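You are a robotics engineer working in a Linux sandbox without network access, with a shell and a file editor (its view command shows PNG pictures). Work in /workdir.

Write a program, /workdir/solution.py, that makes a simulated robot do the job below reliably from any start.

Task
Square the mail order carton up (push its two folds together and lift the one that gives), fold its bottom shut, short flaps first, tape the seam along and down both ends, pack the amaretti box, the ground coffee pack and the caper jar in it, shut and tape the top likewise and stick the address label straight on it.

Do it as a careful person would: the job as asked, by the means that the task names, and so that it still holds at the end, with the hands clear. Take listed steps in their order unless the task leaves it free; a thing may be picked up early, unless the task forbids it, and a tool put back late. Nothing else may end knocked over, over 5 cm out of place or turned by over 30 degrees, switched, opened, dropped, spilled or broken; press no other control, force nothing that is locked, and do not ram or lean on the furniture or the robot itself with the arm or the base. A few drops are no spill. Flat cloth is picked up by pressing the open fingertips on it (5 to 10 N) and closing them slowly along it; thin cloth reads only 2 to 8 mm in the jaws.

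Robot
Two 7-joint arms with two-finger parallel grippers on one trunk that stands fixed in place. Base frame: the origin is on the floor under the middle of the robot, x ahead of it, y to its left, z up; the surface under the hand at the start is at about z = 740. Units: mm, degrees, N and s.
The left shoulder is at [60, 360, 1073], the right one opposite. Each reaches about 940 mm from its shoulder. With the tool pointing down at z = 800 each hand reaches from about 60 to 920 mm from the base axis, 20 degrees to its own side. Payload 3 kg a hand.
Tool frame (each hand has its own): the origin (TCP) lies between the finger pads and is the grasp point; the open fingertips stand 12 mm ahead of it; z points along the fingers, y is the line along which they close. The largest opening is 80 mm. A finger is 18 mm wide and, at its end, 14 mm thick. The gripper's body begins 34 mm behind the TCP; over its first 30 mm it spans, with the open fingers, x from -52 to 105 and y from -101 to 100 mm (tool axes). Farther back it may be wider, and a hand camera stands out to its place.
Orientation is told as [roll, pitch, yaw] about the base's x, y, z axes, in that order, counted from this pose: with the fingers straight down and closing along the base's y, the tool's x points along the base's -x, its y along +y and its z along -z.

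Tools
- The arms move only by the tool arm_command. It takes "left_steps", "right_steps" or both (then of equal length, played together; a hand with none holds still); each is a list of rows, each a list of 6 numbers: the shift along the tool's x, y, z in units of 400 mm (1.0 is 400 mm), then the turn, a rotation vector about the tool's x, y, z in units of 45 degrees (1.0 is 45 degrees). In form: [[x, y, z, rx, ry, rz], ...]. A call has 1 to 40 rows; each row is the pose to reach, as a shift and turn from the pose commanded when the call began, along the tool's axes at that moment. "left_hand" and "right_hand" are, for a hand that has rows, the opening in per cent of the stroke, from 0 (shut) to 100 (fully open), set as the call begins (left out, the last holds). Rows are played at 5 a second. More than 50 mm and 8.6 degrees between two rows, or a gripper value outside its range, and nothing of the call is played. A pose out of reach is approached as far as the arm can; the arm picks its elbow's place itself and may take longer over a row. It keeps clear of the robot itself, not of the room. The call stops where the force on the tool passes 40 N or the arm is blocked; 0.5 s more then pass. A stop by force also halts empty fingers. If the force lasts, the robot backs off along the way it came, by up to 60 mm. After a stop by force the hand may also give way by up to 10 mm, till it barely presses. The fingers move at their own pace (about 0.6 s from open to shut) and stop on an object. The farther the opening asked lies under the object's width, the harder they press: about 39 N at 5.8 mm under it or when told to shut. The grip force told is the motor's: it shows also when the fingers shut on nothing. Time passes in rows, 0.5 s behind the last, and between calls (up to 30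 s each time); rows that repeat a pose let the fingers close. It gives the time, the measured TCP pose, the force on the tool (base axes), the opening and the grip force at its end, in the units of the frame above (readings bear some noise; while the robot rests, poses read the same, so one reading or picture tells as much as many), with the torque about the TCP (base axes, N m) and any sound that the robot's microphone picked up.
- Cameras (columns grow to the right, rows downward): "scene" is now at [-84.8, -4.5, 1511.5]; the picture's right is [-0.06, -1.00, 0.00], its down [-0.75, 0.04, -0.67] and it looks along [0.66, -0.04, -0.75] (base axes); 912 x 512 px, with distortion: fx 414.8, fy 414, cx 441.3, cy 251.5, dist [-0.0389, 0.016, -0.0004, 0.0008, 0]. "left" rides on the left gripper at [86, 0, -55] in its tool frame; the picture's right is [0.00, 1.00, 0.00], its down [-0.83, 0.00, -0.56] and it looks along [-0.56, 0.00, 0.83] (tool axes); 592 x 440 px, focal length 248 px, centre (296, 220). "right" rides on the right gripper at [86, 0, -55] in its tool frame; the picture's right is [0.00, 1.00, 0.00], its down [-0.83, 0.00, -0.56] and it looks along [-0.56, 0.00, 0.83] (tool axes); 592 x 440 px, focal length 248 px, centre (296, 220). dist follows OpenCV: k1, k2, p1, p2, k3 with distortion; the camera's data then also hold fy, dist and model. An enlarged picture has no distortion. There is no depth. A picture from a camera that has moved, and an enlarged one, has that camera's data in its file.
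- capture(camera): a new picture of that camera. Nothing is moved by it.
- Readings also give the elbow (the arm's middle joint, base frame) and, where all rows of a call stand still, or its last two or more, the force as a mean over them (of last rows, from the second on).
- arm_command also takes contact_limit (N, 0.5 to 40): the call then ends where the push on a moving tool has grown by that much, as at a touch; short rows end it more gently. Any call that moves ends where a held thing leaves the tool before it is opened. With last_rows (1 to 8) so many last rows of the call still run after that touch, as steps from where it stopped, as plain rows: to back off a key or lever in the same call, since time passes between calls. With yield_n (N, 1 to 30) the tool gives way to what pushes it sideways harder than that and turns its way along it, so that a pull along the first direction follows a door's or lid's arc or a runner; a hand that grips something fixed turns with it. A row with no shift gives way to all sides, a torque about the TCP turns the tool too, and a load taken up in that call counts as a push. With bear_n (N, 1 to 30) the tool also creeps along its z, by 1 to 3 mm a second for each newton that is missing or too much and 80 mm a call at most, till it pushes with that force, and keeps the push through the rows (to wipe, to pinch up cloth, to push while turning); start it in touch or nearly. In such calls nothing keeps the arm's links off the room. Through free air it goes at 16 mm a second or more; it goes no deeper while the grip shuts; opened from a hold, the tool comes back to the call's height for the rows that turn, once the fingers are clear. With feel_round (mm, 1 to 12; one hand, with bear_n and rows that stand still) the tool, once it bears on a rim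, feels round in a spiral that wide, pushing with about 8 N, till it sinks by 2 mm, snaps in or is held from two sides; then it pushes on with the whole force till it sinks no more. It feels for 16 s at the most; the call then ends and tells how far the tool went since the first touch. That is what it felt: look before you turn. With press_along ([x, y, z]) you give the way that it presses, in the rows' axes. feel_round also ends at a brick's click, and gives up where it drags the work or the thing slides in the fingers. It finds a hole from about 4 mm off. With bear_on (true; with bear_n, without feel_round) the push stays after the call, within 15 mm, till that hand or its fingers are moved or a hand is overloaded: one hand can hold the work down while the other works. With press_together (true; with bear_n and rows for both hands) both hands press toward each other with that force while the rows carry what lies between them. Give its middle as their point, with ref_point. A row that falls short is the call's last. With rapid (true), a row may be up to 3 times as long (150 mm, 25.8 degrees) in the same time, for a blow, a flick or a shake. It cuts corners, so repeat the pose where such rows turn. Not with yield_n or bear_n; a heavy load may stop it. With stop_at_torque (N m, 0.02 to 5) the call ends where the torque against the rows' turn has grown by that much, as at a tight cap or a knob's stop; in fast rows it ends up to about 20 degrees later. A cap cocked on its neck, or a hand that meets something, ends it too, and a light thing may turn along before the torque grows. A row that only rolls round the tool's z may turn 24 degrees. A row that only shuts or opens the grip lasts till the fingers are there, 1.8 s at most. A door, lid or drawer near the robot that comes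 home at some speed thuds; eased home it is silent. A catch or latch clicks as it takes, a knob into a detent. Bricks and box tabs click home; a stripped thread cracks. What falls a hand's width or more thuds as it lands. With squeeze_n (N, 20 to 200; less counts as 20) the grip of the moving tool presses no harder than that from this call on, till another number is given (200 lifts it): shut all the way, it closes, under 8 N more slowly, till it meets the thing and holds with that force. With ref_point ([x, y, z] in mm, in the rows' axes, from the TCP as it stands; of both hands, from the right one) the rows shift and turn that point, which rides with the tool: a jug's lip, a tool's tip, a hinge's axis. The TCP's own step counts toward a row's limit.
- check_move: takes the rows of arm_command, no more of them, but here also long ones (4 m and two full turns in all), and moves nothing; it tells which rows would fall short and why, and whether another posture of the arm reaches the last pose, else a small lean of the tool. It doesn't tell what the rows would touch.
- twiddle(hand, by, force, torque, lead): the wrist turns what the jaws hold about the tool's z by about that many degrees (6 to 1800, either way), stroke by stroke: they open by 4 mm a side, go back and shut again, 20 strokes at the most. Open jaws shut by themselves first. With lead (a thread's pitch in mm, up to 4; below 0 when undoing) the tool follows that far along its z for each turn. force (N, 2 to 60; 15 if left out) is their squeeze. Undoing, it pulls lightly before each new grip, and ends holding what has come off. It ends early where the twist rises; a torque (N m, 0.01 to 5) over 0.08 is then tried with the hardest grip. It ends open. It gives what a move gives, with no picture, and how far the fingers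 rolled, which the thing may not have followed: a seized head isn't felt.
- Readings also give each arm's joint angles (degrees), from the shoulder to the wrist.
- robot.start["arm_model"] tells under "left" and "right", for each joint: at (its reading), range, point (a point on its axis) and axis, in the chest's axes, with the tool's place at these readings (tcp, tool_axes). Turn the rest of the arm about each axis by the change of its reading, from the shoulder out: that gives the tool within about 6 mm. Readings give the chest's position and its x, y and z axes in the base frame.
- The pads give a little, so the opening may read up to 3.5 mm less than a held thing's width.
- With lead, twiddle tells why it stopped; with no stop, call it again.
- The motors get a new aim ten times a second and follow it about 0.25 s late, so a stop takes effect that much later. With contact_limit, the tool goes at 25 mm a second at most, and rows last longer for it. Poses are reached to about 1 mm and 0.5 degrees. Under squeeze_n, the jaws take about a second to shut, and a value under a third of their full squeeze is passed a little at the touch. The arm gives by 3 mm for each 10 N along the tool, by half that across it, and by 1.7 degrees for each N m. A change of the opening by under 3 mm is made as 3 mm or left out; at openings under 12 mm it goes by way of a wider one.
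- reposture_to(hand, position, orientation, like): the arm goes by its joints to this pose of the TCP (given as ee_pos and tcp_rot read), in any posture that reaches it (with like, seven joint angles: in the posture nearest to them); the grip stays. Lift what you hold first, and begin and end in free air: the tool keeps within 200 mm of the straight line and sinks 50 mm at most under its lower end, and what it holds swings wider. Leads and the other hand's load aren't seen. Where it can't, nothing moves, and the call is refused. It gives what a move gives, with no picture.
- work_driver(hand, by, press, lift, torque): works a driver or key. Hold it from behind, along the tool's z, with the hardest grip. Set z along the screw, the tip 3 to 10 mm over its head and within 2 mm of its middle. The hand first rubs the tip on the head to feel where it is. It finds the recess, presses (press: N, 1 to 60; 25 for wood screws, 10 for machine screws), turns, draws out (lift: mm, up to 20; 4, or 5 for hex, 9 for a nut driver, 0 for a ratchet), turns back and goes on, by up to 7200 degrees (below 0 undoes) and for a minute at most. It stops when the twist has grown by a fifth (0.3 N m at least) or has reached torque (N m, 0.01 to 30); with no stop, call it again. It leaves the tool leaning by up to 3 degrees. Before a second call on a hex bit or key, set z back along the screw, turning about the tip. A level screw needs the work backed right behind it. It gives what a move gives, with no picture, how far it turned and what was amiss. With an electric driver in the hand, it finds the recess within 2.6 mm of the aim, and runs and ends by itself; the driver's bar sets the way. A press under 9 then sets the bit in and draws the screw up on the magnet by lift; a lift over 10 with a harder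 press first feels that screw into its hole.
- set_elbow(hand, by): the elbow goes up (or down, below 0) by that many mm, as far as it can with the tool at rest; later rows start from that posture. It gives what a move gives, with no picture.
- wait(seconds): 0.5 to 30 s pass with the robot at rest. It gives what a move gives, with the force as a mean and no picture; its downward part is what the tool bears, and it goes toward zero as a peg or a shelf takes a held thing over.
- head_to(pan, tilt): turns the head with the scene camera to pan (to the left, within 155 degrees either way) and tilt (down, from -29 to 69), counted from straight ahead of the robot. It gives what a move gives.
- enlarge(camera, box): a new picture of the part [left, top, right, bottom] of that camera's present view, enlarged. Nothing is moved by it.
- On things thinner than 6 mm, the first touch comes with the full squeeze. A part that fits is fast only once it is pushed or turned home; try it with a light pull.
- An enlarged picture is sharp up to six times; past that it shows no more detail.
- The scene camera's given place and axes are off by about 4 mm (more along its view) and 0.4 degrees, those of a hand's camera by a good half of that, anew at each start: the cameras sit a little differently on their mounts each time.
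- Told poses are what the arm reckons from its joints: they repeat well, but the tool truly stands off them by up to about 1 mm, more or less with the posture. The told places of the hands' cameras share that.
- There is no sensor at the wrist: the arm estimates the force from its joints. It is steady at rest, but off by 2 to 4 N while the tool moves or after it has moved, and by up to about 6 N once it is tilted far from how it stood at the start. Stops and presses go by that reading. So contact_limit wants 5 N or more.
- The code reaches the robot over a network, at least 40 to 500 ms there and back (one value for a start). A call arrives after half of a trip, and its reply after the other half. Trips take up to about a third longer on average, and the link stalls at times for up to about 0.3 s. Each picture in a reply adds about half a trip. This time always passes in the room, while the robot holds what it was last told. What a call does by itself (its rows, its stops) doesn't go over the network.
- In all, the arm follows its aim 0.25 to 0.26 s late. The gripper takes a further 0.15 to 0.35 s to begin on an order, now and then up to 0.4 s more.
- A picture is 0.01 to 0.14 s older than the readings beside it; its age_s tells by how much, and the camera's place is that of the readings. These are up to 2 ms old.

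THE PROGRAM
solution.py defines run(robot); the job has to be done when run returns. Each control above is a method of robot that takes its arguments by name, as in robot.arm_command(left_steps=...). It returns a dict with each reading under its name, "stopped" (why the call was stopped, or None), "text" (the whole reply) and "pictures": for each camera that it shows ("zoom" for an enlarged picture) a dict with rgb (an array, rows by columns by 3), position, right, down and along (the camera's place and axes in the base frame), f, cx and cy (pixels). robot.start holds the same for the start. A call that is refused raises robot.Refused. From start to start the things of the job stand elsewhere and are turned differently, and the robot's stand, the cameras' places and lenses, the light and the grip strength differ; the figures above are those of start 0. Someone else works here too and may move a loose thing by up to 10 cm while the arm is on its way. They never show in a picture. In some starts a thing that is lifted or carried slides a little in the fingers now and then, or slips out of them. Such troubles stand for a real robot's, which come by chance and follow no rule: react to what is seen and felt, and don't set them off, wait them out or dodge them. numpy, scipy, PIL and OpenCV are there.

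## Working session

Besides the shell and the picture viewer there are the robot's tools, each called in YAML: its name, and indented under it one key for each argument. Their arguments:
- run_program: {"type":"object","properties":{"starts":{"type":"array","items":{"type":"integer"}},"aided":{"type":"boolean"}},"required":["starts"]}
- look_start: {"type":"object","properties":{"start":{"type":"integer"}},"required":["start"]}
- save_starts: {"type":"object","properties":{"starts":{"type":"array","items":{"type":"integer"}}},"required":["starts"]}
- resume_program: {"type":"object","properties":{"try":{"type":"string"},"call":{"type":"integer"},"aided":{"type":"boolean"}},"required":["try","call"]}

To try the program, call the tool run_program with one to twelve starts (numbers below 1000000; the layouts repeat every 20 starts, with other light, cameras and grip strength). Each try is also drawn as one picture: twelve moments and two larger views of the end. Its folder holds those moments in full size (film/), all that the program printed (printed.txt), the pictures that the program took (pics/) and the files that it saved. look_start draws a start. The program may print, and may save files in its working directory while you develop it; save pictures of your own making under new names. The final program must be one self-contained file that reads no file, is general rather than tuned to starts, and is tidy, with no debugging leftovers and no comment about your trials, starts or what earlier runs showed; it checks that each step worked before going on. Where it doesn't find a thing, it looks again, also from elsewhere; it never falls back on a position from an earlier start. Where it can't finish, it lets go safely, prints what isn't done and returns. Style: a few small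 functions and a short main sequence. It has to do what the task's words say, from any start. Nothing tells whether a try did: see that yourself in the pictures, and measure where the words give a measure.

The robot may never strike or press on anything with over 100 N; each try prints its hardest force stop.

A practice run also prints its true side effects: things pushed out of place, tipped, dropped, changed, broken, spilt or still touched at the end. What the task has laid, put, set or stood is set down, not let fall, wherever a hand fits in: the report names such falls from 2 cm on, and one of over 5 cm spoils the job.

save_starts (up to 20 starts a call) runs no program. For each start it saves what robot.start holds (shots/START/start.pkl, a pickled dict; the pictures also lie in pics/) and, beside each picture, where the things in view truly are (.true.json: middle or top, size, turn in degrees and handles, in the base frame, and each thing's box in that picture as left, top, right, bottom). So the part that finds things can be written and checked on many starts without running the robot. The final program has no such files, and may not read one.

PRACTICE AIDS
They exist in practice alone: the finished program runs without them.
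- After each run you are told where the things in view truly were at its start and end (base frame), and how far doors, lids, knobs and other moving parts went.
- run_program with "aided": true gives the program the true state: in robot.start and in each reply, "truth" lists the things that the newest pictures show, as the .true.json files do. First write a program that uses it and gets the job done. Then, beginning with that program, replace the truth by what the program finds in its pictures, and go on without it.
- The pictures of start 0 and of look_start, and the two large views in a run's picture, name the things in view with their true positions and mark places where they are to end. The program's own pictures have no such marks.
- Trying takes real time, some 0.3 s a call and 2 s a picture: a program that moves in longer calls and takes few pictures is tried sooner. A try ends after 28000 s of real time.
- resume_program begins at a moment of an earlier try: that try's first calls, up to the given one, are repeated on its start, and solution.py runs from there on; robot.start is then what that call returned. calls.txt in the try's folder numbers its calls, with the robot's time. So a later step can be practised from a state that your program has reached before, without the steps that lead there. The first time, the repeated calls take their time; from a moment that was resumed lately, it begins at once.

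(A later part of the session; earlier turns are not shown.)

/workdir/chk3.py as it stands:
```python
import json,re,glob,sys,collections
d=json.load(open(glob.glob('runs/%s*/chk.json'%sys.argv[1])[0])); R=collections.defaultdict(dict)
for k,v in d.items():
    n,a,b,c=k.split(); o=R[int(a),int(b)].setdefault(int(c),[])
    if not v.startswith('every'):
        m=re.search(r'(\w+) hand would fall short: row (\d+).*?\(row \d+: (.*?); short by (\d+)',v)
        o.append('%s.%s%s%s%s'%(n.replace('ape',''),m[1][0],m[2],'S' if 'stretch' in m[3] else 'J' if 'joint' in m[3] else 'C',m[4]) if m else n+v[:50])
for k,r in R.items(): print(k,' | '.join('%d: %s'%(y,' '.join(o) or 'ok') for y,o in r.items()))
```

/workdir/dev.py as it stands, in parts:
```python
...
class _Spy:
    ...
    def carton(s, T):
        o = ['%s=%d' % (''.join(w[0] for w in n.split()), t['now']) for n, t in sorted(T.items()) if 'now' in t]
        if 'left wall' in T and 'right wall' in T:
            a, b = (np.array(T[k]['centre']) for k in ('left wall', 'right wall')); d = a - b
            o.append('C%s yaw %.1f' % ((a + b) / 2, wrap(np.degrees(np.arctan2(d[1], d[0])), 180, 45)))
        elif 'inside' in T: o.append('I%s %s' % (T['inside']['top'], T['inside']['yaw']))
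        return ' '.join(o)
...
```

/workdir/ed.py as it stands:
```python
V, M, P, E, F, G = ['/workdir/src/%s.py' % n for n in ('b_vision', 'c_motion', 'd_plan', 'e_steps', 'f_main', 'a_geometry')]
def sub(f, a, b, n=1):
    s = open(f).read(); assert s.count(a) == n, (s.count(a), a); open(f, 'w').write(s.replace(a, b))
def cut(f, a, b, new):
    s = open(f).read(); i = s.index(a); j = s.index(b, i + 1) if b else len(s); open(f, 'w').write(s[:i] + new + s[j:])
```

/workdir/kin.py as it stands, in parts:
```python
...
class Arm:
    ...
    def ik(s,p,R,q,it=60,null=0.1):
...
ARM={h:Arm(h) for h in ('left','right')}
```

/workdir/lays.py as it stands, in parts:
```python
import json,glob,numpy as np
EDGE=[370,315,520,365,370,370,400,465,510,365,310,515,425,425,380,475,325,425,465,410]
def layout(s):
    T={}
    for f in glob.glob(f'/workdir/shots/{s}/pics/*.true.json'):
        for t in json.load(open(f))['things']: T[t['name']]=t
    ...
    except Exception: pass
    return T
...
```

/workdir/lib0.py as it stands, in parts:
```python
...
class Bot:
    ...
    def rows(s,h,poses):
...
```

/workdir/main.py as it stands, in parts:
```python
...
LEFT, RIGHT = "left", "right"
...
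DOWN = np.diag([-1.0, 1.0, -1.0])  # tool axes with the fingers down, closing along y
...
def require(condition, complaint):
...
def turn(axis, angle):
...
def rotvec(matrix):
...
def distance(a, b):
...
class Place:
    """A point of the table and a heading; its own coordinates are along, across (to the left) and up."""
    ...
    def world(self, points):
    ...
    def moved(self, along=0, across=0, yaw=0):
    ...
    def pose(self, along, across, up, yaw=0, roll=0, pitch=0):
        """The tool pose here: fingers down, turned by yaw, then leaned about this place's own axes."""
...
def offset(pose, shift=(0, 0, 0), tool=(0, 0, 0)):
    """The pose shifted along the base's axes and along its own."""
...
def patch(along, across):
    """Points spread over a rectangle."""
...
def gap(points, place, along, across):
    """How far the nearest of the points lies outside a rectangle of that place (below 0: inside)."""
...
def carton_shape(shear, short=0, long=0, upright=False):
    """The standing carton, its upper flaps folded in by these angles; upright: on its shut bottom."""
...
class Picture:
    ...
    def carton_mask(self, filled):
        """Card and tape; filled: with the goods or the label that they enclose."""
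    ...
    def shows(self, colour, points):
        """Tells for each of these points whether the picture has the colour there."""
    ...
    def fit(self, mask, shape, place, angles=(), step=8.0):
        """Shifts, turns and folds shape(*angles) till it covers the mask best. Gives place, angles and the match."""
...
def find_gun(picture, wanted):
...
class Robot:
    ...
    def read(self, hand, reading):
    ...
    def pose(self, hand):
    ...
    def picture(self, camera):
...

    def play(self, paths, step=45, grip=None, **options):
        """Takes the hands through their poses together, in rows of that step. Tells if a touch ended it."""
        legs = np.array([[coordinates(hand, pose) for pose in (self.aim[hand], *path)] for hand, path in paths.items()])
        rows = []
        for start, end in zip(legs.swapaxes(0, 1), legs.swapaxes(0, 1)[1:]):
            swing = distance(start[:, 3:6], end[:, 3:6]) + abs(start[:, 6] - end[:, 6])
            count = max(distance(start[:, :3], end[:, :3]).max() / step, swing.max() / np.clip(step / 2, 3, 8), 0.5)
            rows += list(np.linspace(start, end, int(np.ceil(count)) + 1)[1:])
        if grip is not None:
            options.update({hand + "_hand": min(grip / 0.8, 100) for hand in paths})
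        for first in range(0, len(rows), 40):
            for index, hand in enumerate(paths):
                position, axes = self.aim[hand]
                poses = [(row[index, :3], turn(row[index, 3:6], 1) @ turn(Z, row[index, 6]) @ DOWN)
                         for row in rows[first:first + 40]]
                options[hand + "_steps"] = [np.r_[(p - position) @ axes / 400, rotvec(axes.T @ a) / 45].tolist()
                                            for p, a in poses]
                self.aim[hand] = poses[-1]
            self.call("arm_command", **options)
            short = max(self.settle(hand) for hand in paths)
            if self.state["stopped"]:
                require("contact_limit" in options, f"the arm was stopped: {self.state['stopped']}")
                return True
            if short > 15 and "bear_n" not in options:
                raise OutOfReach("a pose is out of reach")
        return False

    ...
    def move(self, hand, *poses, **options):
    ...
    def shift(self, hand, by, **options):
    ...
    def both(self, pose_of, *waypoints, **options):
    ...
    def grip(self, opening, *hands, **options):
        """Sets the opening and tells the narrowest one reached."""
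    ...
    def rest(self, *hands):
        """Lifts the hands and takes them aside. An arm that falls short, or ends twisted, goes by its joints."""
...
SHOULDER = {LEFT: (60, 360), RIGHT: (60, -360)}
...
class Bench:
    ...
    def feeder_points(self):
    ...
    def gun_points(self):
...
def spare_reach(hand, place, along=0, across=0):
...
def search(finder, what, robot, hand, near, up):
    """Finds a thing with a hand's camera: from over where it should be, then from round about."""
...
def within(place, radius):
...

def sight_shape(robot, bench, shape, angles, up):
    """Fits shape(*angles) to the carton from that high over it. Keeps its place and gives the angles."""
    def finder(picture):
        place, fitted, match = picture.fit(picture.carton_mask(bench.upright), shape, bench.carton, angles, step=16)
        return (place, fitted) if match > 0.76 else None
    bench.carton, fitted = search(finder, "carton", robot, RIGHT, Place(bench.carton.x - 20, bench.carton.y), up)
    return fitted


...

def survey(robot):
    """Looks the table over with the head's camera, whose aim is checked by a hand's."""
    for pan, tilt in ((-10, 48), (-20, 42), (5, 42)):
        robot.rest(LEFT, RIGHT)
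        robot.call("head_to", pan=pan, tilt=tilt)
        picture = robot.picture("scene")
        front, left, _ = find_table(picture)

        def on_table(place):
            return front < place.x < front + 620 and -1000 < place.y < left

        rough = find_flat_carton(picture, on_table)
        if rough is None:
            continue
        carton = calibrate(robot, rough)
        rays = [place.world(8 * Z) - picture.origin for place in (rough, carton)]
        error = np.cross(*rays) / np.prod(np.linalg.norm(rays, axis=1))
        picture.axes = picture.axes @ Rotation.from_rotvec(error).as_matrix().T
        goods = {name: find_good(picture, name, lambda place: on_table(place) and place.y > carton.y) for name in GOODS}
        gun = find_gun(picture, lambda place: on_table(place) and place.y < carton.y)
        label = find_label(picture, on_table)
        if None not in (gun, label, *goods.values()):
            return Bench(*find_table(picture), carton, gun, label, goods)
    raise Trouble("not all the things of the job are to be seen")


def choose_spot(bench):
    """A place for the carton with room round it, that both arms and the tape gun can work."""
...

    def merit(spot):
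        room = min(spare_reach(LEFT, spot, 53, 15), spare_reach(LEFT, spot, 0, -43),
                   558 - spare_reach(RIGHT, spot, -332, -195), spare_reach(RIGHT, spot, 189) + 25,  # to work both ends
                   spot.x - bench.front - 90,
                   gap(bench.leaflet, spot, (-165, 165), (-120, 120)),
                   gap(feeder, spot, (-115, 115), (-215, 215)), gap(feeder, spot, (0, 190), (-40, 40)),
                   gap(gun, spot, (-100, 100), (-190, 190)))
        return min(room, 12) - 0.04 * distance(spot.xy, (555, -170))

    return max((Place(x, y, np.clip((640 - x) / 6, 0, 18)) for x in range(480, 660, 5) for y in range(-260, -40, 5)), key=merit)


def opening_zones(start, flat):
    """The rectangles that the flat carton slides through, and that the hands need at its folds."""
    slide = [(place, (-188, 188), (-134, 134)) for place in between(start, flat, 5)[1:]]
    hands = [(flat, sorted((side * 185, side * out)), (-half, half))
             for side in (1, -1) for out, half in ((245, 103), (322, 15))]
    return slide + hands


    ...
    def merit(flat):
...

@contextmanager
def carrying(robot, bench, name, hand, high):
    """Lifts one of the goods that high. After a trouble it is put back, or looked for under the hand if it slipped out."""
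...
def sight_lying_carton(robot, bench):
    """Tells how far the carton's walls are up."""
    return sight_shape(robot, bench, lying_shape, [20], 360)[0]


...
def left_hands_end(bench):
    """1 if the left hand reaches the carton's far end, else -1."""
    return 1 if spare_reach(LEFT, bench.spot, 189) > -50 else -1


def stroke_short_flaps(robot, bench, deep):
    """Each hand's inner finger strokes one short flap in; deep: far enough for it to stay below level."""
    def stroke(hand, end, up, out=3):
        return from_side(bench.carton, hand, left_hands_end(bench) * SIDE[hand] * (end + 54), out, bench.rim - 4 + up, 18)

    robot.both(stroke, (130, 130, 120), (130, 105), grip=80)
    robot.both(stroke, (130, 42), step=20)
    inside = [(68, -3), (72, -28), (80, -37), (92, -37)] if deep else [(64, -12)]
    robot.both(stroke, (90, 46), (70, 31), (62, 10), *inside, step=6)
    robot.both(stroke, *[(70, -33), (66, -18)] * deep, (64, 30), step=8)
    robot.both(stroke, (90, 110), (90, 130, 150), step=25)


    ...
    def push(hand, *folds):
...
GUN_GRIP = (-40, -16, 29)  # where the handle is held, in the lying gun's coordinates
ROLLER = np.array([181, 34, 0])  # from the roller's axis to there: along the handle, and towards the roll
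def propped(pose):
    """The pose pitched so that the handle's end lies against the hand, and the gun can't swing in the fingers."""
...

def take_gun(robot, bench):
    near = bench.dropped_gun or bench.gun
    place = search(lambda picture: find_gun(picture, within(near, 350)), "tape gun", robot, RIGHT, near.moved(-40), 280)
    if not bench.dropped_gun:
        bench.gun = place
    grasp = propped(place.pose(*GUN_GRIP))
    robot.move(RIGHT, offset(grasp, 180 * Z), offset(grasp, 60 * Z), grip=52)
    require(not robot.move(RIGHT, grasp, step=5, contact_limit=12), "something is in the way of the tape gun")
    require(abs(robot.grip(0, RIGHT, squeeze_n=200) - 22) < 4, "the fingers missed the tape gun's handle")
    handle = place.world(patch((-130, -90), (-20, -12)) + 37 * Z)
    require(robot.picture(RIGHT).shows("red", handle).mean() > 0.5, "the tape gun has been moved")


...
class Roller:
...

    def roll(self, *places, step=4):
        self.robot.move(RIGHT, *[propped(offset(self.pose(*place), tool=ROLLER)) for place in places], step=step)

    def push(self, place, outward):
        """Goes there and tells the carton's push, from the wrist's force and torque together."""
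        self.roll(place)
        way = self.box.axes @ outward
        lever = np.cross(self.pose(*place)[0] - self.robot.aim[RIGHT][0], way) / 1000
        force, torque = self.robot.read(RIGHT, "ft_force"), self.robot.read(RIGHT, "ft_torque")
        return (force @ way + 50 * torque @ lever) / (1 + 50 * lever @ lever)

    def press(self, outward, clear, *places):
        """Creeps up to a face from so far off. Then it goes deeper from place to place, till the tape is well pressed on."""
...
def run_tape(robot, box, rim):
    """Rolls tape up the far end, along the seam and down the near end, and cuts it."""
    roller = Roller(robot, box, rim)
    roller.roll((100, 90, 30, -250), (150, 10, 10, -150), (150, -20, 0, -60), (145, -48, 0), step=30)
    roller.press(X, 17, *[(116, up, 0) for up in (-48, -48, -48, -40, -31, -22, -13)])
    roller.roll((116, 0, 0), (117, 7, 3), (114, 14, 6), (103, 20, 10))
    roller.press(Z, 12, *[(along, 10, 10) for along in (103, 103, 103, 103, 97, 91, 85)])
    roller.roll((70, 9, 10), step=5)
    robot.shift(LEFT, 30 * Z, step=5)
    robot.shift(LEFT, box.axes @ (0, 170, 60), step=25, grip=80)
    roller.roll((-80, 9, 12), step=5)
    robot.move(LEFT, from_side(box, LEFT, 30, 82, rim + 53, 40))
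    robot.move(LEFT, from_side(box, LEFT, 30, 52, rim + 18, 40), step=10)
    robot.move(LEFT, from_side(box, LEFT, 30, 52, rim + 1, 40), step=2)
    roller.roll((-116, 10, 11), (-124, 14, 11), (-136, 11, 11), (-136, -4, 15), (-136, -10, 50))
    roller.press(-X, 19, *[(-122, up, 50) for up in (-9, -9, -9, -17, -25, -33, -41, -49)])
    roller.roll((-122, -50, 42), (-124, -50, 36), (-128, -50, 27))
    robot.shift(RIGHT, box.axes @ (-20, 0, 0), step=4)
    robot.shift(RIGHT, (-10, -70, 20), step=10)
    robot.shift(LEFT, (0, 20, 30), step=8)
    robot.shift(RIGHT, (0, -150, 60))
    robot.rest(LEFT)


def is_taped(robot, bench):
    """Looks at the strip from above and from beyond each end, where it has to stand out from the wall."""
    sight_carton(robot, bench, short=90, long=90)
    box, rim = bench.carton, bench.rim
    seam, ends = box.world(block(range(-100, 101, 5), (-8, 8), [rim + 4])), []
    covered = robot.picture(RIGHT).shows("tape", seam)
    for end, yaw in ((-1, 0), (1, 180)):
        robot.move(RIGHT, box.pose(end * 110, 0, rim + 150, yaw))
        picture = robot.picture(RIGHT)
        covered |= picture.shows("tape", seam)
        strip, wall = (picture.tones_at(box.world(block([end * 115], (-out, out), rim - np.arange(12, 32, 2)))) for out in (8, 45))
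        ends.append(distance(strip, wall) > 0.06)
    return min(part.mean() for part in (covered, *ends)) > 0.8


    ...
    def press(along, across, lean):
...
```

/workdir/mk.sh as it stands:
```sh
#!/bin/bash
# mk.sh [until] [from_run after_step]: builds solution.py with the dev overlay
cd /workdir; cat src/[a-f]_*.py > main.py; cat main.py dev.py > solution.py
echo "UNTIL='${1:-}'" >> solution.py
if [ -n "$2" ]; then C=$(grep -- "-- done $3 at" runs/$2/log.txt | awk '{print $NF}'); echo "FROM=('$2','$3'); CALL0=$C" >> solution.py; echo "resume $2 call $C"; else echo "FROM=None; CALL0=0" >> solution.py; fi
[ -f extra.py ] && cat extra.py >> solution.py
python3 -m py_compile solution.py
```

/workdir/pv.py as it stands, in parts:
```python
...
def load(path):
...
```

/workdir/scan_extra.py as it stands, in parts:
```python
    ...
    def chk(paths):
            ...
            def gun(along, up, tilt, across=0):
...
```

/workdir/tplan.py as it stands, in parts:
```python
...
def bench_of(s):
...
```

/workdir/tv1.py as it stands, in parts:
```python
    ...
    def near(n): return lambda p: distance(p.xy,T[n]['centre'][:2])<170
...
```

run_program:
  starts: [0]
  aided: true

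```text
start 0: the program ran to its end; ended at 26 s after 487 calls; force stops 0; side effects: none; picture: runs/071_start0/film.png
truly, at the start (base frame, mm): amaretti box middle [455.0, 7.0, 765.0], turned 80.0 degrees; mail order carton inside top [608.0, -127.0, 818.0], turned -147.0 degrees; ground coffee pack middle [563.0, 95.0, 762.0], turned -106.0 degrees; caper jar middle [456.0, 168.0, 770.0], turned 99.0 degrees; address label middle [725.0, 44.0, 815.0], turned -100.0 degrees; label feeder middle [751.0, 40.0, 777.0], turned -100.0 degrees; mail order carton back top flap middle [561.0, -329.0, 751.0], turned to 0.0 degrees (shut 90.0, open 0.0); mail order carton back wall middle [510.0, -251.0, 751.0], turned to 178.0 degrees (shut 90.0, open 0.0); mail order carton left bottom flap middle [615.0, -74.0, 748.0], turned to 0.0 degrees (shut 90.0, open 0.0); mail order carton front top flap middle [687.0, -247.0, 742.0], turned to 0.0 degrees (shut 90.0, open 0.0); mail order carton right wall middle [480.0, -271.0, 744.0], turned to 2.0 degrees (shut 90.0, open 0.0); mail order carton left top flap middle [714.0, -224.0, 748.0], turned to 0.0 degrees (shut 90.0, open 0.0); mail order carton left wall middle [664.0, -149.0, 748.0], turned to 2.0 degrees (shut 90.0, open 0.0); mail order carton front bottom flap middle [583.0, -90.0, 742.0], turned to 0.0 degrees (shut 90.0, open 0.0); mail order carton back bottom flap middle [458.0, -173.0, 751.0], turned to 0.0 degrees (shut 90.0, open 0.0); red tape gun middle [632.0, -575.0, 769.0], turned 22.0 degrees
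truly, at the end (base frame, mm): amaretti box middle [455.0, 7.0, 765.0], turned 80.0 degrees; mail order carton inside top [608.0, -127.0, 818.0], turned -147.0 degrees; ground coffee pack middle [563.0, 95.0, 762.0], turned -106.0 degrees; caper jar middle [456.0, 168.0, 770.0], turned 99.0 degrees; address label middle [725.0, 44.0, 815.0], turned -100.0 degrees; red tape gun middle [632.0, -575.0, 769.0], turned 22.0 degrees; mail order carton right top flap middle [530.0, -346.0, 744.0], turned to -0.0 degrees (shut 90.0, open 0.0); mail order carton back top flap middle [561.0, -329.0, 751.0], turned to 0.0 degrees (shut 90.0, open 0.0)
truly, parts that move: mail order carton back top flap turns from 90 (shut) to 0 (open) degrees: 0 at the start, 0 to 0 on the way, 0 at the end; mail order carton back wall turns from 90 (shut) to 0 (open) degrees: 178 at the start, 178 to 178 on the way, 178 at the end; mail order carton left bottom flap turns from 90 (shut) to 0 (open) degrees: 0 at the start, 0 to 0 on the way, 0 at the end; mail order carton front top flap turns from 90 (shut) to 0 (open) degrees: 0 at the start, 0 to 0 on the way, 0 at the end; mail order carton right wall turns from 90 (shut) to 0 (open) degrees: 2 at the start, 2 to 2 on the way, 2 at the end; mail order carton left top flap turns from 90 (shut) to 0 (open) degrees: 0 at the start, 0 to 0 on the way, 0 at the end; mail order carton left wall turns from 90 (shut) to 0 (open) degrees: 2 at the start, 2 to 2 on the way, 2 at the end; mail order carton front bottom flap turns from 90 (shut) to 0 (open) degrees: 0 at the start, 0 to 0 on the way, 0 at the end
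```

```bash
cd /workdir; mv extra.py scan_extra.py; python3 chk3.py 071 | sed 's/short//g' | cut -c1-300
```

```text
(490, 20) -140: t187.r11C78 t112.r10J21 label.r6J29 | -170: t187.r11C75 t112.r10J8 label.r6J26 | -200: t187.r11C57 t112.r11C61 label.r6J22 | -230: t187.r11C25 t112.r12C42 label.r6J19
(490, 26) -140: t187.r11C45 label.r6J25 | -170: turn.l2J29 label.r6J22 | -200: turn.l2J37 label.r6J18 | -230: N.l2C62 turn.l2J38 label.r6J15
(490, 32) -140: turn.l2J45 label.r6J21 | -170: N.l2C44 turn.l2J43 label.r6J17 | -200: N.l2C82 turn.l2J45 label.r6J163 | -230: N.l2C111 turn.l2J42 label.r6J10
(520, 20) -110: t187.r11J75 t112.r11J87 label.r6J34 | -140: t187.r11C61 label.r6J31 | -170: t187.r11C49 label.r6J27 | -200: t187.r11C6 label.r6J201
(520, 26) -110: t187.r11C20 label.r6J185 | -140: label.r6J180 | -170: label.r6J23 | -200: N.l2C35 turn.l2J23 label.r6J20
(520, 32) -110: turn.l2J37 label.r6J179 | -140: N.l2C21 turn.l2J41 label.r6J23 | -170: N.l2C65 turn.l2J42 label.r6J18 | -200: N.l2C95 turn.l2J43 label.r6J15
(550, 20) -110: t187.r11J42 label.r6J35 | -140: t187.r11C28 label.r6J32 | -170: label.r6J184 | -200: label.r6J26
(550, 26) -110: label.r6J31 | -140: label.r6J28 | -170: N.l2C14 label.r6J179 | -200: N.l2C51 label.r6J21
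(550, 32) -110: N.l2C16 t187.r2S20 label.r6J27 | -140: N.l2C45 t187.r2S29 turn.l2J33 label.r6J23 | -170: N.l2C79 t187.r2S42 turn.l2J38 label.r6J20 | -200: N.l2C106 t187.r2S62 t112.r2S11 turn.l2J39 label.r6J17
(580, 14) -110: t187.r11J54 t112.r11J38 label.r6J42 | -140: t187.r11J49 t112.r11J10 label.r6J38 | -170: M.l2S12 t187.r11J29 label.r6J35
(580, 20) -110: label.r6J37 | -140: label.r6J34 | -170: label.r6J31
(580, 26) -110: N.r1S4 t187.r2S21 label.r6J33 | -140: N.l2C10 t187.r2S31 label.r6J30 | -170: N.l2C32 t187.r2S49 t112.r2S11 label.r6J26
(610, 10) -80: M.l2S6 t187.r11J31 label.r6J50 | -110: M.l2S30 t187.r11J37 label.r6J46 | -140: M.l2S56 t187.r11J38 label.r6J43
(610, 16) -80: N.r1S11 label.r6J46 | -110: N.r1S7 label.r6J42 | -140: M.l2S20 label.r6J39
(610, 22) -80: N.r1S31 t187.r2S40 t112.r2S20 label.r6J41 | -110: N.r1S25 t187.r2S47 t112.r2S22 label.r6J38 | -140: N.r1S20 t187.r2S62 t112.r2S32 label.r6J34
```

```bash
cd /workdir; cat > drift.py <<'EOF'
import re,sys,glob
for r in sys.argv[1:]:
  for f in sorted(glob.glob('runs/%s*/log.txt'%r)):
    o=f.split('/')[1]; step=''; seen=set()
    for l in open(f):
        m=re.search(r'spot Place\(x=(\d+), y=(-?\d+), yaw=(?:np.float64\()?([\d.]+)',l)
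        if m: sp=list(map(float,m.groups())); o+=' (%d %d %d)'%tuple(sp)
        if l.startswith('== '): step=l[3:].strip()
        m=re.match(r'\s+saw carton \((\S+) (\S+) (\S+)\)',l)
        if m and step not in seen and step in ('fold_short_bottom_flaps','tape_bottom','turn_over','splay_top','fold_top','tape_top','stick_label'):
            seen.add(step); v=list(map(float,m.groups())); o+=' %s:%d,%d,%d'%(''.join(w[0] for w in step.split('_')),*[round(a-b) for a,b in zip(v,sp)])
    print(o)
EOF
python3 drift.py 069 070
```

```text
069_start10 (525 -185 18) fsbf:2,2,0 tb:4,5,1
069_start7 (655 -170 0)
069_start8 (615 -115 4) fsbf:-4,2,5 tb:-2,5,1
069_start9 (555 -170 14) fsbf:3,4,4 tb:4,7,0 to:6,6,1 st:6,12,-1 ft:13,15,1 tt:11,18,0 sl:11,19,1
070_start11 (615 -115 4) fsbf:3,1,4 tb:4,-2,0
070_start12 (555 -170 14) fsbf:1,3,5 tb:1,4,0 to:2,6,1 st:2,11,-1 ft:9,13,0 tt:11,15,0 sl:10,16,1
070_start13 (555 -170 14) fsbf:0,2,4 tb:-1,2,1 to:-1,5,2 st:-6,8,0 ft:-9,7,-2 tt:-13,7,0 sl:-12,6,0
070_start14 (525 -185 18) fsbf:0,4,0 tb:3,10,2 to:2,14,2 st:1,16,-1 ft:10,18,1 tt:10,22,2 sl:9,22,3
070_start15 (575 -150 10) fsbf:-1,4,4 tb:-3,6,1
070_start16 (555 -170 14) fsbf:0,4,4 tb:1,3,0
070_start17 (505 -215 18) fsbf:1,-1,0 tb:3,-2,1 to:4,0,2 st:2,5,-1 ft:11,12,3 tt:6,13,6 sl:6,13,6
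070_start7 (570 -165 11)
```

```bash
cd /workdir; cp -r src src_070; cat > /tmp/e.py <<'EOF'
from ed import *
sub(E,"ends.append(distance(strip, wall) > 0.06)","ends.append(distance(strip[:, :2], wall[:, :2]) > 0.055)")
cut(P,"    def merit(spot):","def opening_zones",'''    def merit(spot):
        near_end = distance(spot.world((-390, -195, 0))[:2], SHOULDER[RIGHT])  # the wrist, as it tapes there
        room = min(spare_reach(LEFT, spot, 53, 15), spare_reach(LEFT, spot, 0, -43), (near_end - 200) / 3,
                   max(spare_reach(LEFT, spot, 189) + 60, spare_reach(RIGHT, spot, 189) + 35),
                   spot.x - bench.front - 90,
                   gap(bench.leaflet, spot, (-165, 165), (-120, 120)),
                   gap(feeder, spot, (-115, 115), (-215, 215)), gap(feeder, spot, (0, 190), (-40, 40)),
                   gap(gun, spot, (-100, 100), (-190, 190)))
        return min(room, 12) - 0.04 * distance(spot.xy, (555, -170))

    def turned(x, y):  # as far as the arms allow
        return Place(x, y, min(24, 25 + (x + y - 350) / 15, 25 - (x - 550) / 6))

    return max((turned(x, y) for x in range(480, 660, 5) for y in range(-260, -40, 5)), key=merit)


''')
sub(E,"return 1 if spare_reach(LEFT, bench.spot, 189) > -50 else -1","return 1 if spare_reach(LEFT, bench.spot, 189) > -55 else -1")
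sub(E,"robot.both(stroke, (130, 130, 120), (130, 105), grip=80)","robot.both(stroke, (100, 130, 120), (130, 105), grip=80)")
sub(E,"    roller.roll((100, 90, 30, -250), (150, 10, 10, -150), (150, -20, 0, -60), (145, -48, 0), step=30)\n",
"    roller.roll((40, 80, 30, -250), (110, 45, 10, -60), (140, 25, 0), step=30)\n    roller.roll((140, -48, 0), step=12)\n")
cut(E,"    roller.roll((-116, 10, 11),","    roller.roll((-122, -50, 42)",'''    roller.roll((-116, 10, 11), (-124, 14, 11), (-136, 11, 11), (-136, -4, 15), (-136, -10, 50))
    # The flatter the gun lies, the harder it can press without prising the fingers apart.
    tilt = next((tilt for tilt in (74, 68, 60) if roller.reaches((-141, -9, tilt), (-120, -49, tilt))), 50)
    roller.press(-X, 19, *[(-122, up, tilt) for up in (-9, -9, -9, -17, -25, -33, -41, -49)])
''')
cut(E,"    def roll(self, *places","    def push(self",'''    def grasp(self, place):
        return propped(offset(self.pose(*place), tool=ROLLER))

    def reaches(self, *places):
        return self.robot.reaches(RIGHT, *map(self.grasp, places))

    def roll(self, *places, step=4):
        self.robot.move(RIGHT, *map(self.grasp, places), step=step)

''')
cut(M,"                position, axes = self.aim[hand]\n                poses","                self.aim[hand] = poses[-1]",'''                poses = [(row[index, :3], turn(row[index, 3:6], 1) @ turn(Z, row[index, 6]) @ DOWN)
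                         for row in rows[first:first + 40]]
                options.update(self.steps(hand, poses))
''')
sub(M,"    def play(self, paths",'''    def steps(self, hand, poses):
        position, axes = self.aim[hand]
        return {hand + "_steps": [np.r_[(p - position) @ axes / 400, rotvec(axes.T @ a) / 45].tolist() for p, a in poses]}

    def reaches(self, hand, *poses):
        return "fall short" not in self.controls.check_move(**self.steps(hand, poses))["text"]

    def play(self, paths''')
EOF
python3 -c "exec(open('/tmp/e.py').read())"; python3 -c "
import json;d=json.load(open('runs/071_start0/chk.json'));print(set(v[:70] for v in d.values() if 'fall short' not in v))"
cat > tspot.py <<'EOF'
exec(open('tplan.py').read().split("if __name__")[0])
import pickle
for s in range(20):
    b=bench_of(s); st=pickle.load(open('shots/%d/start.pkl'%s,'rb'))
    import glob; fs=sorted(glob.glob('runs/0[6-9]*_start%d/after_make_room.pkl'%s))
    if fs: d=pickle.load(open(fs[-1],'rb')); b.leaflet=d['leaflet']; b.gun=Place(*d['gun']); b.label=Place(*d['label'])
    spot=choose_spot(b); feeder,gun=b.feeder_points(),b.gun_points()
    print(s,'*'*bool(fs),spot.x,spot.y,round(spot.yaw),np.round([distance(spot.world((-390,-195,0))[:2],SHOULDER[RIGHT]),min(spare_reach(LEFT, spot, 53, 15), spare_reach(LEFT, spot, 0, -43)),spare_reach(LEFT,spot,189)+55,spare_reach(RIGHT,spot,189)+35,spot.x-b.front-90,gap(b.leaflet, spot, (-165, 165), (-120, 120)),gap(feeder, spot, (-115, 115), (-215, 215)), gap(feeder, spot, (0, 190), (-40, 40)),gap(gun, spot, (-100, 100), (-190, 190))]).astype(int))
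EOF
python3 tspot.py
```

```text
{'every row is in reach'}
0 * 550 -170 24 [259  12  27  96  90 119  65  43 145]
1 * 490 -225 19 [218   8  28 170  85 112   8 100 234]
2 * 620 -110 13 [227   9 -27  10  10 132  52 128 209]
3 * 550 -170 24 [259  12  27  96  95 115  45  87 242]
4 * 545 -175 24 [258  12  29 102  85  94  15  14 128]
5 * 550 -170 24 [259  12  27  96  90  49 109 191  65]
6 * 550 -170 24 [259  12  27  96  60  35  87  40 259]
7 * 565 -165 22 [257   6  13  80  10 118  83   8 216]
8 * 610 -115 15 [228  12 -17  21  10 240  85  90 266]
9 * 550 -170 24 [259  12  27  96  95 103  58 149 149]
10 * 515 -180 24 [237  27  50 132 115  14 101 131 146]
11 * 615 -115 14 [228   9 -24  16  10 156 107  32 373]
12 * 550 -170 24 [259  12  27  96  35 151 108  41 162]
13 * 550 -170 24 [259  12  27  96  35 152 106  94 187]
14 * 540 -170 24 [251  19  35 105  70  57  14  84 194]
15 * 575 -150 21 [246  11   9  65  10 115  80  13 322]
16 * 550 -170 24 [259  12  27  96 135  71  33 114 206]
17 * 515 -215 22 [244   0  22 144   0 144  -1  84 106]
18  565 -160 22 [255  10  16  78  10 102  90  17 247]
19  535 -180 24 [253  15  34 113  35  75  66  12 220]
```

```bash
cd /workdir; cat > /tmp/k.py <<'EOF'
exec(open('pv.py').read())
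from kin import ARM
import pickle
A=ARM['right']
G={}
for f in sorted(glob.glob('runs/0[5-9]*/after_make_room.pkl')):
    G[int(f.split('start')[1].split('/')[0])%20]=pickle.load(open(f,'rb'))['gun']
print({k:tuple(int(x) for x in v)+(int(distance(Place(*v).world(GUN_GRIP)[:2],SHOULDER[RIGHT])),) for k,v in sorted(G.items())})
for g in [(917,-662,2),G[2]]:
  for up in (0,30,60,120,180,250):
    o='%s up %d:'%(np.round(g),up)
    for back in (0,20,40,60):
        p=offset(propped(Place(*g).pose(*GUN_GRIP)),(-back*.94,back*.35,up))
        q,e,P=A.ik(*p,np.array([-20,40,0,60,0,70,0.]),80,null=0.02); o+='  q4 %.0f e%.0f'%(q[3],e)
    print(o)
EOF
python3 /tmp/k.py; sed -n '/^\[166\]/,/^\[169\]/p' runs/070_start11/log.txt | cut -c1-200
```

```text
{0: (629, -572, 25, 592), 1: (565, -727, 37, 630), 2: (908, -475, 2, 820), 3: (769, -614, -2, 720), 4: (611, -568, 31, 578), 5: (625, -471, 4, 543), 6: (757, -622, 2, 715), 7: (746, -588, 8, 696), 8: (752, -614, 13, 714), 9: (637, -563, 11, 587), 10: (671, -536, 7, 606), 11: (915, -667, 2, 878), 12: (615, -592, 19, 584), 13: (606, -617, 10, 582), 14: (626, -614, 14, 601), 15: (688, -716, 10, 703), 16: (567, -655, 16, 572), 17: (629, -565, 34, 596)}
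[ 917 -662    2] up 0:  q4 21 e29  q4 30 e8  q4 48 e0  q4 61 e0
[ 917 -662    2] up 30:  q4 18 e25  q4 30 e3  q4 52 e0  q4 64 e0
[ 917 -662    2] up 60:  q4 15 e23  q4 33 e0  q4 55 e0  q4 66 e0
[ 917 -662    2] up 120:  q4 42 e22  q4 39 e0  q4 57 e0  q4 67 e0
[ 917 -662    2] up 180:  q4 35 e19  q4 37 e0  q4 56 e0  q4 67 e0
[ 917 -662    2] up 250:  q4 42 e31  q4 34 e7  q4 50 e0  q4 62 e0
[ 908. -476.    2.] up 0:  q4 62 e0  q4 71 e0  q4 78 e0  q4 85 e0
[ 908. -476.    2.] up 30:  q4 64 e0  q4 73 e0  q4 80 e0  q4 87 e0
[ 908. -476.    2.] up 60:  q4 66 e0  q4 75 e0  q4 82 e0  q4 88 e0
[ 908. -476.    2.] up 120:  q4 68 e0  q4 76 e0  q4 83 e0  q4 90 e0
[ 908. -476.    2.] up 180:  q4 67 e0  q4 76 e0  q4 83 e0  q4 89 e0
[ 908. -476.    2.] up 250:  q4 63 e0  q4 72 e0  q4 80 e0  q4 86 e0
[166] search:534 t=388 r p[ 780.8 -633.9 1019.5] r[0 0 2] F[0.8 0.4 0.8] T[ 2 10  6] o79.6 g0 e1214  
[167] picture right bbf=89 btf=1 bw=92 fbf=89 ftf=1 lbf=94 ltf=-1 lw=87 rbf=94 I[622.0, -116.0, 921.0] -176.0 
   saw tape gun (917.1 -662.1 2.1)  err 1.1 -1.1 1.1 match 0.90
[168] take_gun:1015 t=390 r p[ 839.6 -662.1  974.8] r[  0 -11   2] F[-0.5  0.3 -1.2] T[-8 -7  8] o51.5 g0 e1117  
!! TROUBLE <run_path>.OutOfReach: a pose is out of reach
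[169] picture scene bbf=89 btf=1 bw=92 fbf=89 ftf=0 lbf=94 lw=87 rbf=94 rtf=0 rw=87 C[ 618.5 -116.5  871. ] yaw 4.4 
```

```bash
cd /workdir; cat > /tmp/e.py <<'EOF'
from ed import *
sub(P,"(near_end - 200) / 3,","(near_end - 210) / 3,")
sub(P,"return min(room, 12) - 0.04 * distance(spot.xy, (555, -170))","return min(room, 12) - 0.04 * distance(spot.xy, (555, -170)) - 0.1 * spot.yaw")
cut(P,"    def turned(x, y):","def opening_zones",'''    spots = (Place(x, y, min(24, 25 + (x + y - 350) / 15, 25 - (x - 550) / 6) - less)  # turned as far as the arms allow
             for x in range(480, 660, 5) for y in range(-260, -40, 5) for less in (0, 2, 4))
    return max(spots, key=merit)


''')
cut(P,"def sight_shape(","def survey",'''def sight_shape(robot, bench, shape, guesses, up):
    """Fits shape(*angles) to the carton from that high over it. Keeps its place and gives the angles."""
    def finder(picture):
        fits = [picture.fit(picture.carton_mask(bench.upright), shape, bench.carton, angles, step=16) for angles in guesses]
        place, fitted, match = max(fits, key=lambda fit: fit[2])
        return (place, fitted) if match > 0.76 else None
    bench.carton, fitted = search(finder, "carton", robot, RIGHT, Place(bench.carton.x - 20, bench.carton.y), up)
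    return fitted


def sight_carton(robot, bench, shear=90, short=0, long=0):
    """Measures the standing carton, starting from these angles of its walls and upper flaps."""
    def shape(*angles):
        return carton_shape(*angles, bench.upright)
    return sight_shape(robot, bench, shape, [(shear, short, long)], bench.rim + 285)


''')
sub(E,"sight_shape(robot, bench, lying_shape, [20], 360)[0]","sight_shape(robot, bench, lying_shape, ([2], [20], [35]), 360)[0]")
cut(E,"def take_gun(","@contextmanager\ndef using_gun",'''def handy(gun):
    """The gun's place, or the nearest one at which the hand reaches the front of its handle."""
    way = gun.world(GUN_GRIP)[:2] - SHOULDER[RIGHT]
    return Place(*(gun.xy - way * max(0, 1 - 830 / np.linalg.norm(way))), gun.yaw)


def sight_gun(robot, near):
    return search(lambda picture: find_gun(picture, within(near, 350)), "tape gun", robot, RIGHT, near.moved(-40), 280)


def grasp_gun(robot, place):
    grasp = propped(place.pose(*GUN_GRIP))
    robot.move(RIGHT, offset(grasp, 180 * Z), offset(grasp, 60 * Z), grip=52)
    require(not robot.move(RIGHT, grasp, step=5, contact_limit=12), "something is in the way of the tape gun")
    require(abs(robot.grip(0, RIGHT, squeeze_n=200) - 22) < 4, "the fingers missed the tape gun's handle")


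def release_gun(robot):
    robot.grip(52, RIGHT)
    robot.shift(RIGHT, 60 * Z, step=15)


def drag_gun(robot, start, end):
    """Slides the gun over the table by the rear of its handle."""
    grasp_gun(robot, start.moved(-85))
    robot.shift(RIGHT, np.r_[end.xy - start.xy, 0], step=8)
    release_gun(robot)


def take_gun(robot, bench):
    place = sight_gun(robot, bench.dropped_gun or bench.gun)
    if not bench.dropped_gun:
        bench.gun = place
    if handy(place) != place:
        drag_gun(robot, place, handy(place))
        place = sight_gun(robot, handy(place))
    grasp_gun(robot, place)
    handle = place.world(patch((-130, -90), (-20, -12)) + 37 * Z)
    require(robot.picture(RIGHT).shows("red", handle).mean() > 0.5, "the tape gun has been moved")


def return_gun(robot, bench):
    grasp = propped(handy(bench.gun).pose(*GUN_GRIP))
    robot.move(RIGHT, offset(grasp, 250 * Z), offset(grasp, 30 * Z))
    robot.move(RIGHT, grasp, step=4, contact_limit=10)
    release_gun(robot)
    bench.dropped_gun = None
    if handy(bench.gun) != bench.gun:
        drag_gun(robot, handy(bench.gun), bench.gun)
    robot.rest(RIGHT)


''')
EOF
python3 -c "exec(open('/tmp/e.py').read())"; python3 tspot.py | cut -c1-70 | paste - - ; ./mk.sh
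```

```text
0 * 550 -170 24 [259  12  27  96  90 119  65  43 145]	1 * 495 -225 20 [224   5  25 166  90 107   5  99 232]
2 * 620 -110 13 [227   9 -27  10  10 132  52 128 209]	3 * 550 -170 24 [259  12  27  96  95 115  45  87 242]
4 * 545 -175 24 [258  12  29 102  85  94  15  14 128]	5 * 550 -170 24 [259  12  27  96  90  49 109 191  65]
6 * 550 -170 24 [259  12  27  96  60  35  87  40 259]	7 * 565 -165 20 [242   7   8  80  10 118  82   7 214]
8 * 610 -120 15 [229   9 -20  23  10 240  86  95 262]	9 * 550 -170 24 [259  12  27  96  95 103  58 149 149]
10 * 520 -185 24 [244  20  43 129 120  11  99 136 139]	11 * 615 -115 14 [228   9 -24  16  10 156 107  32 373]
12 * 550 -170 24 [259  12  27  96  35 151 108  41 162]	13 * 550 -170 24 [259  12  27  96  35 152 106  94 187]
14 * 540 -170 24 [251  19  35 105  70  57  14  84 194]	15 * 575 -150 21 [246  11   9  65  10 115  80  13 322]
16 * 550 -170 24 [259  12  27  96 135  71  33 114 206]	17 * 515 -215 20 [229   1  16 144   0 147  -1  90 106]
18  565 -160 20 [240  11  11  78  10 104  86  16 247]	19  535 -180 24 [253  15  34 113  35  75  66  12 220]
```

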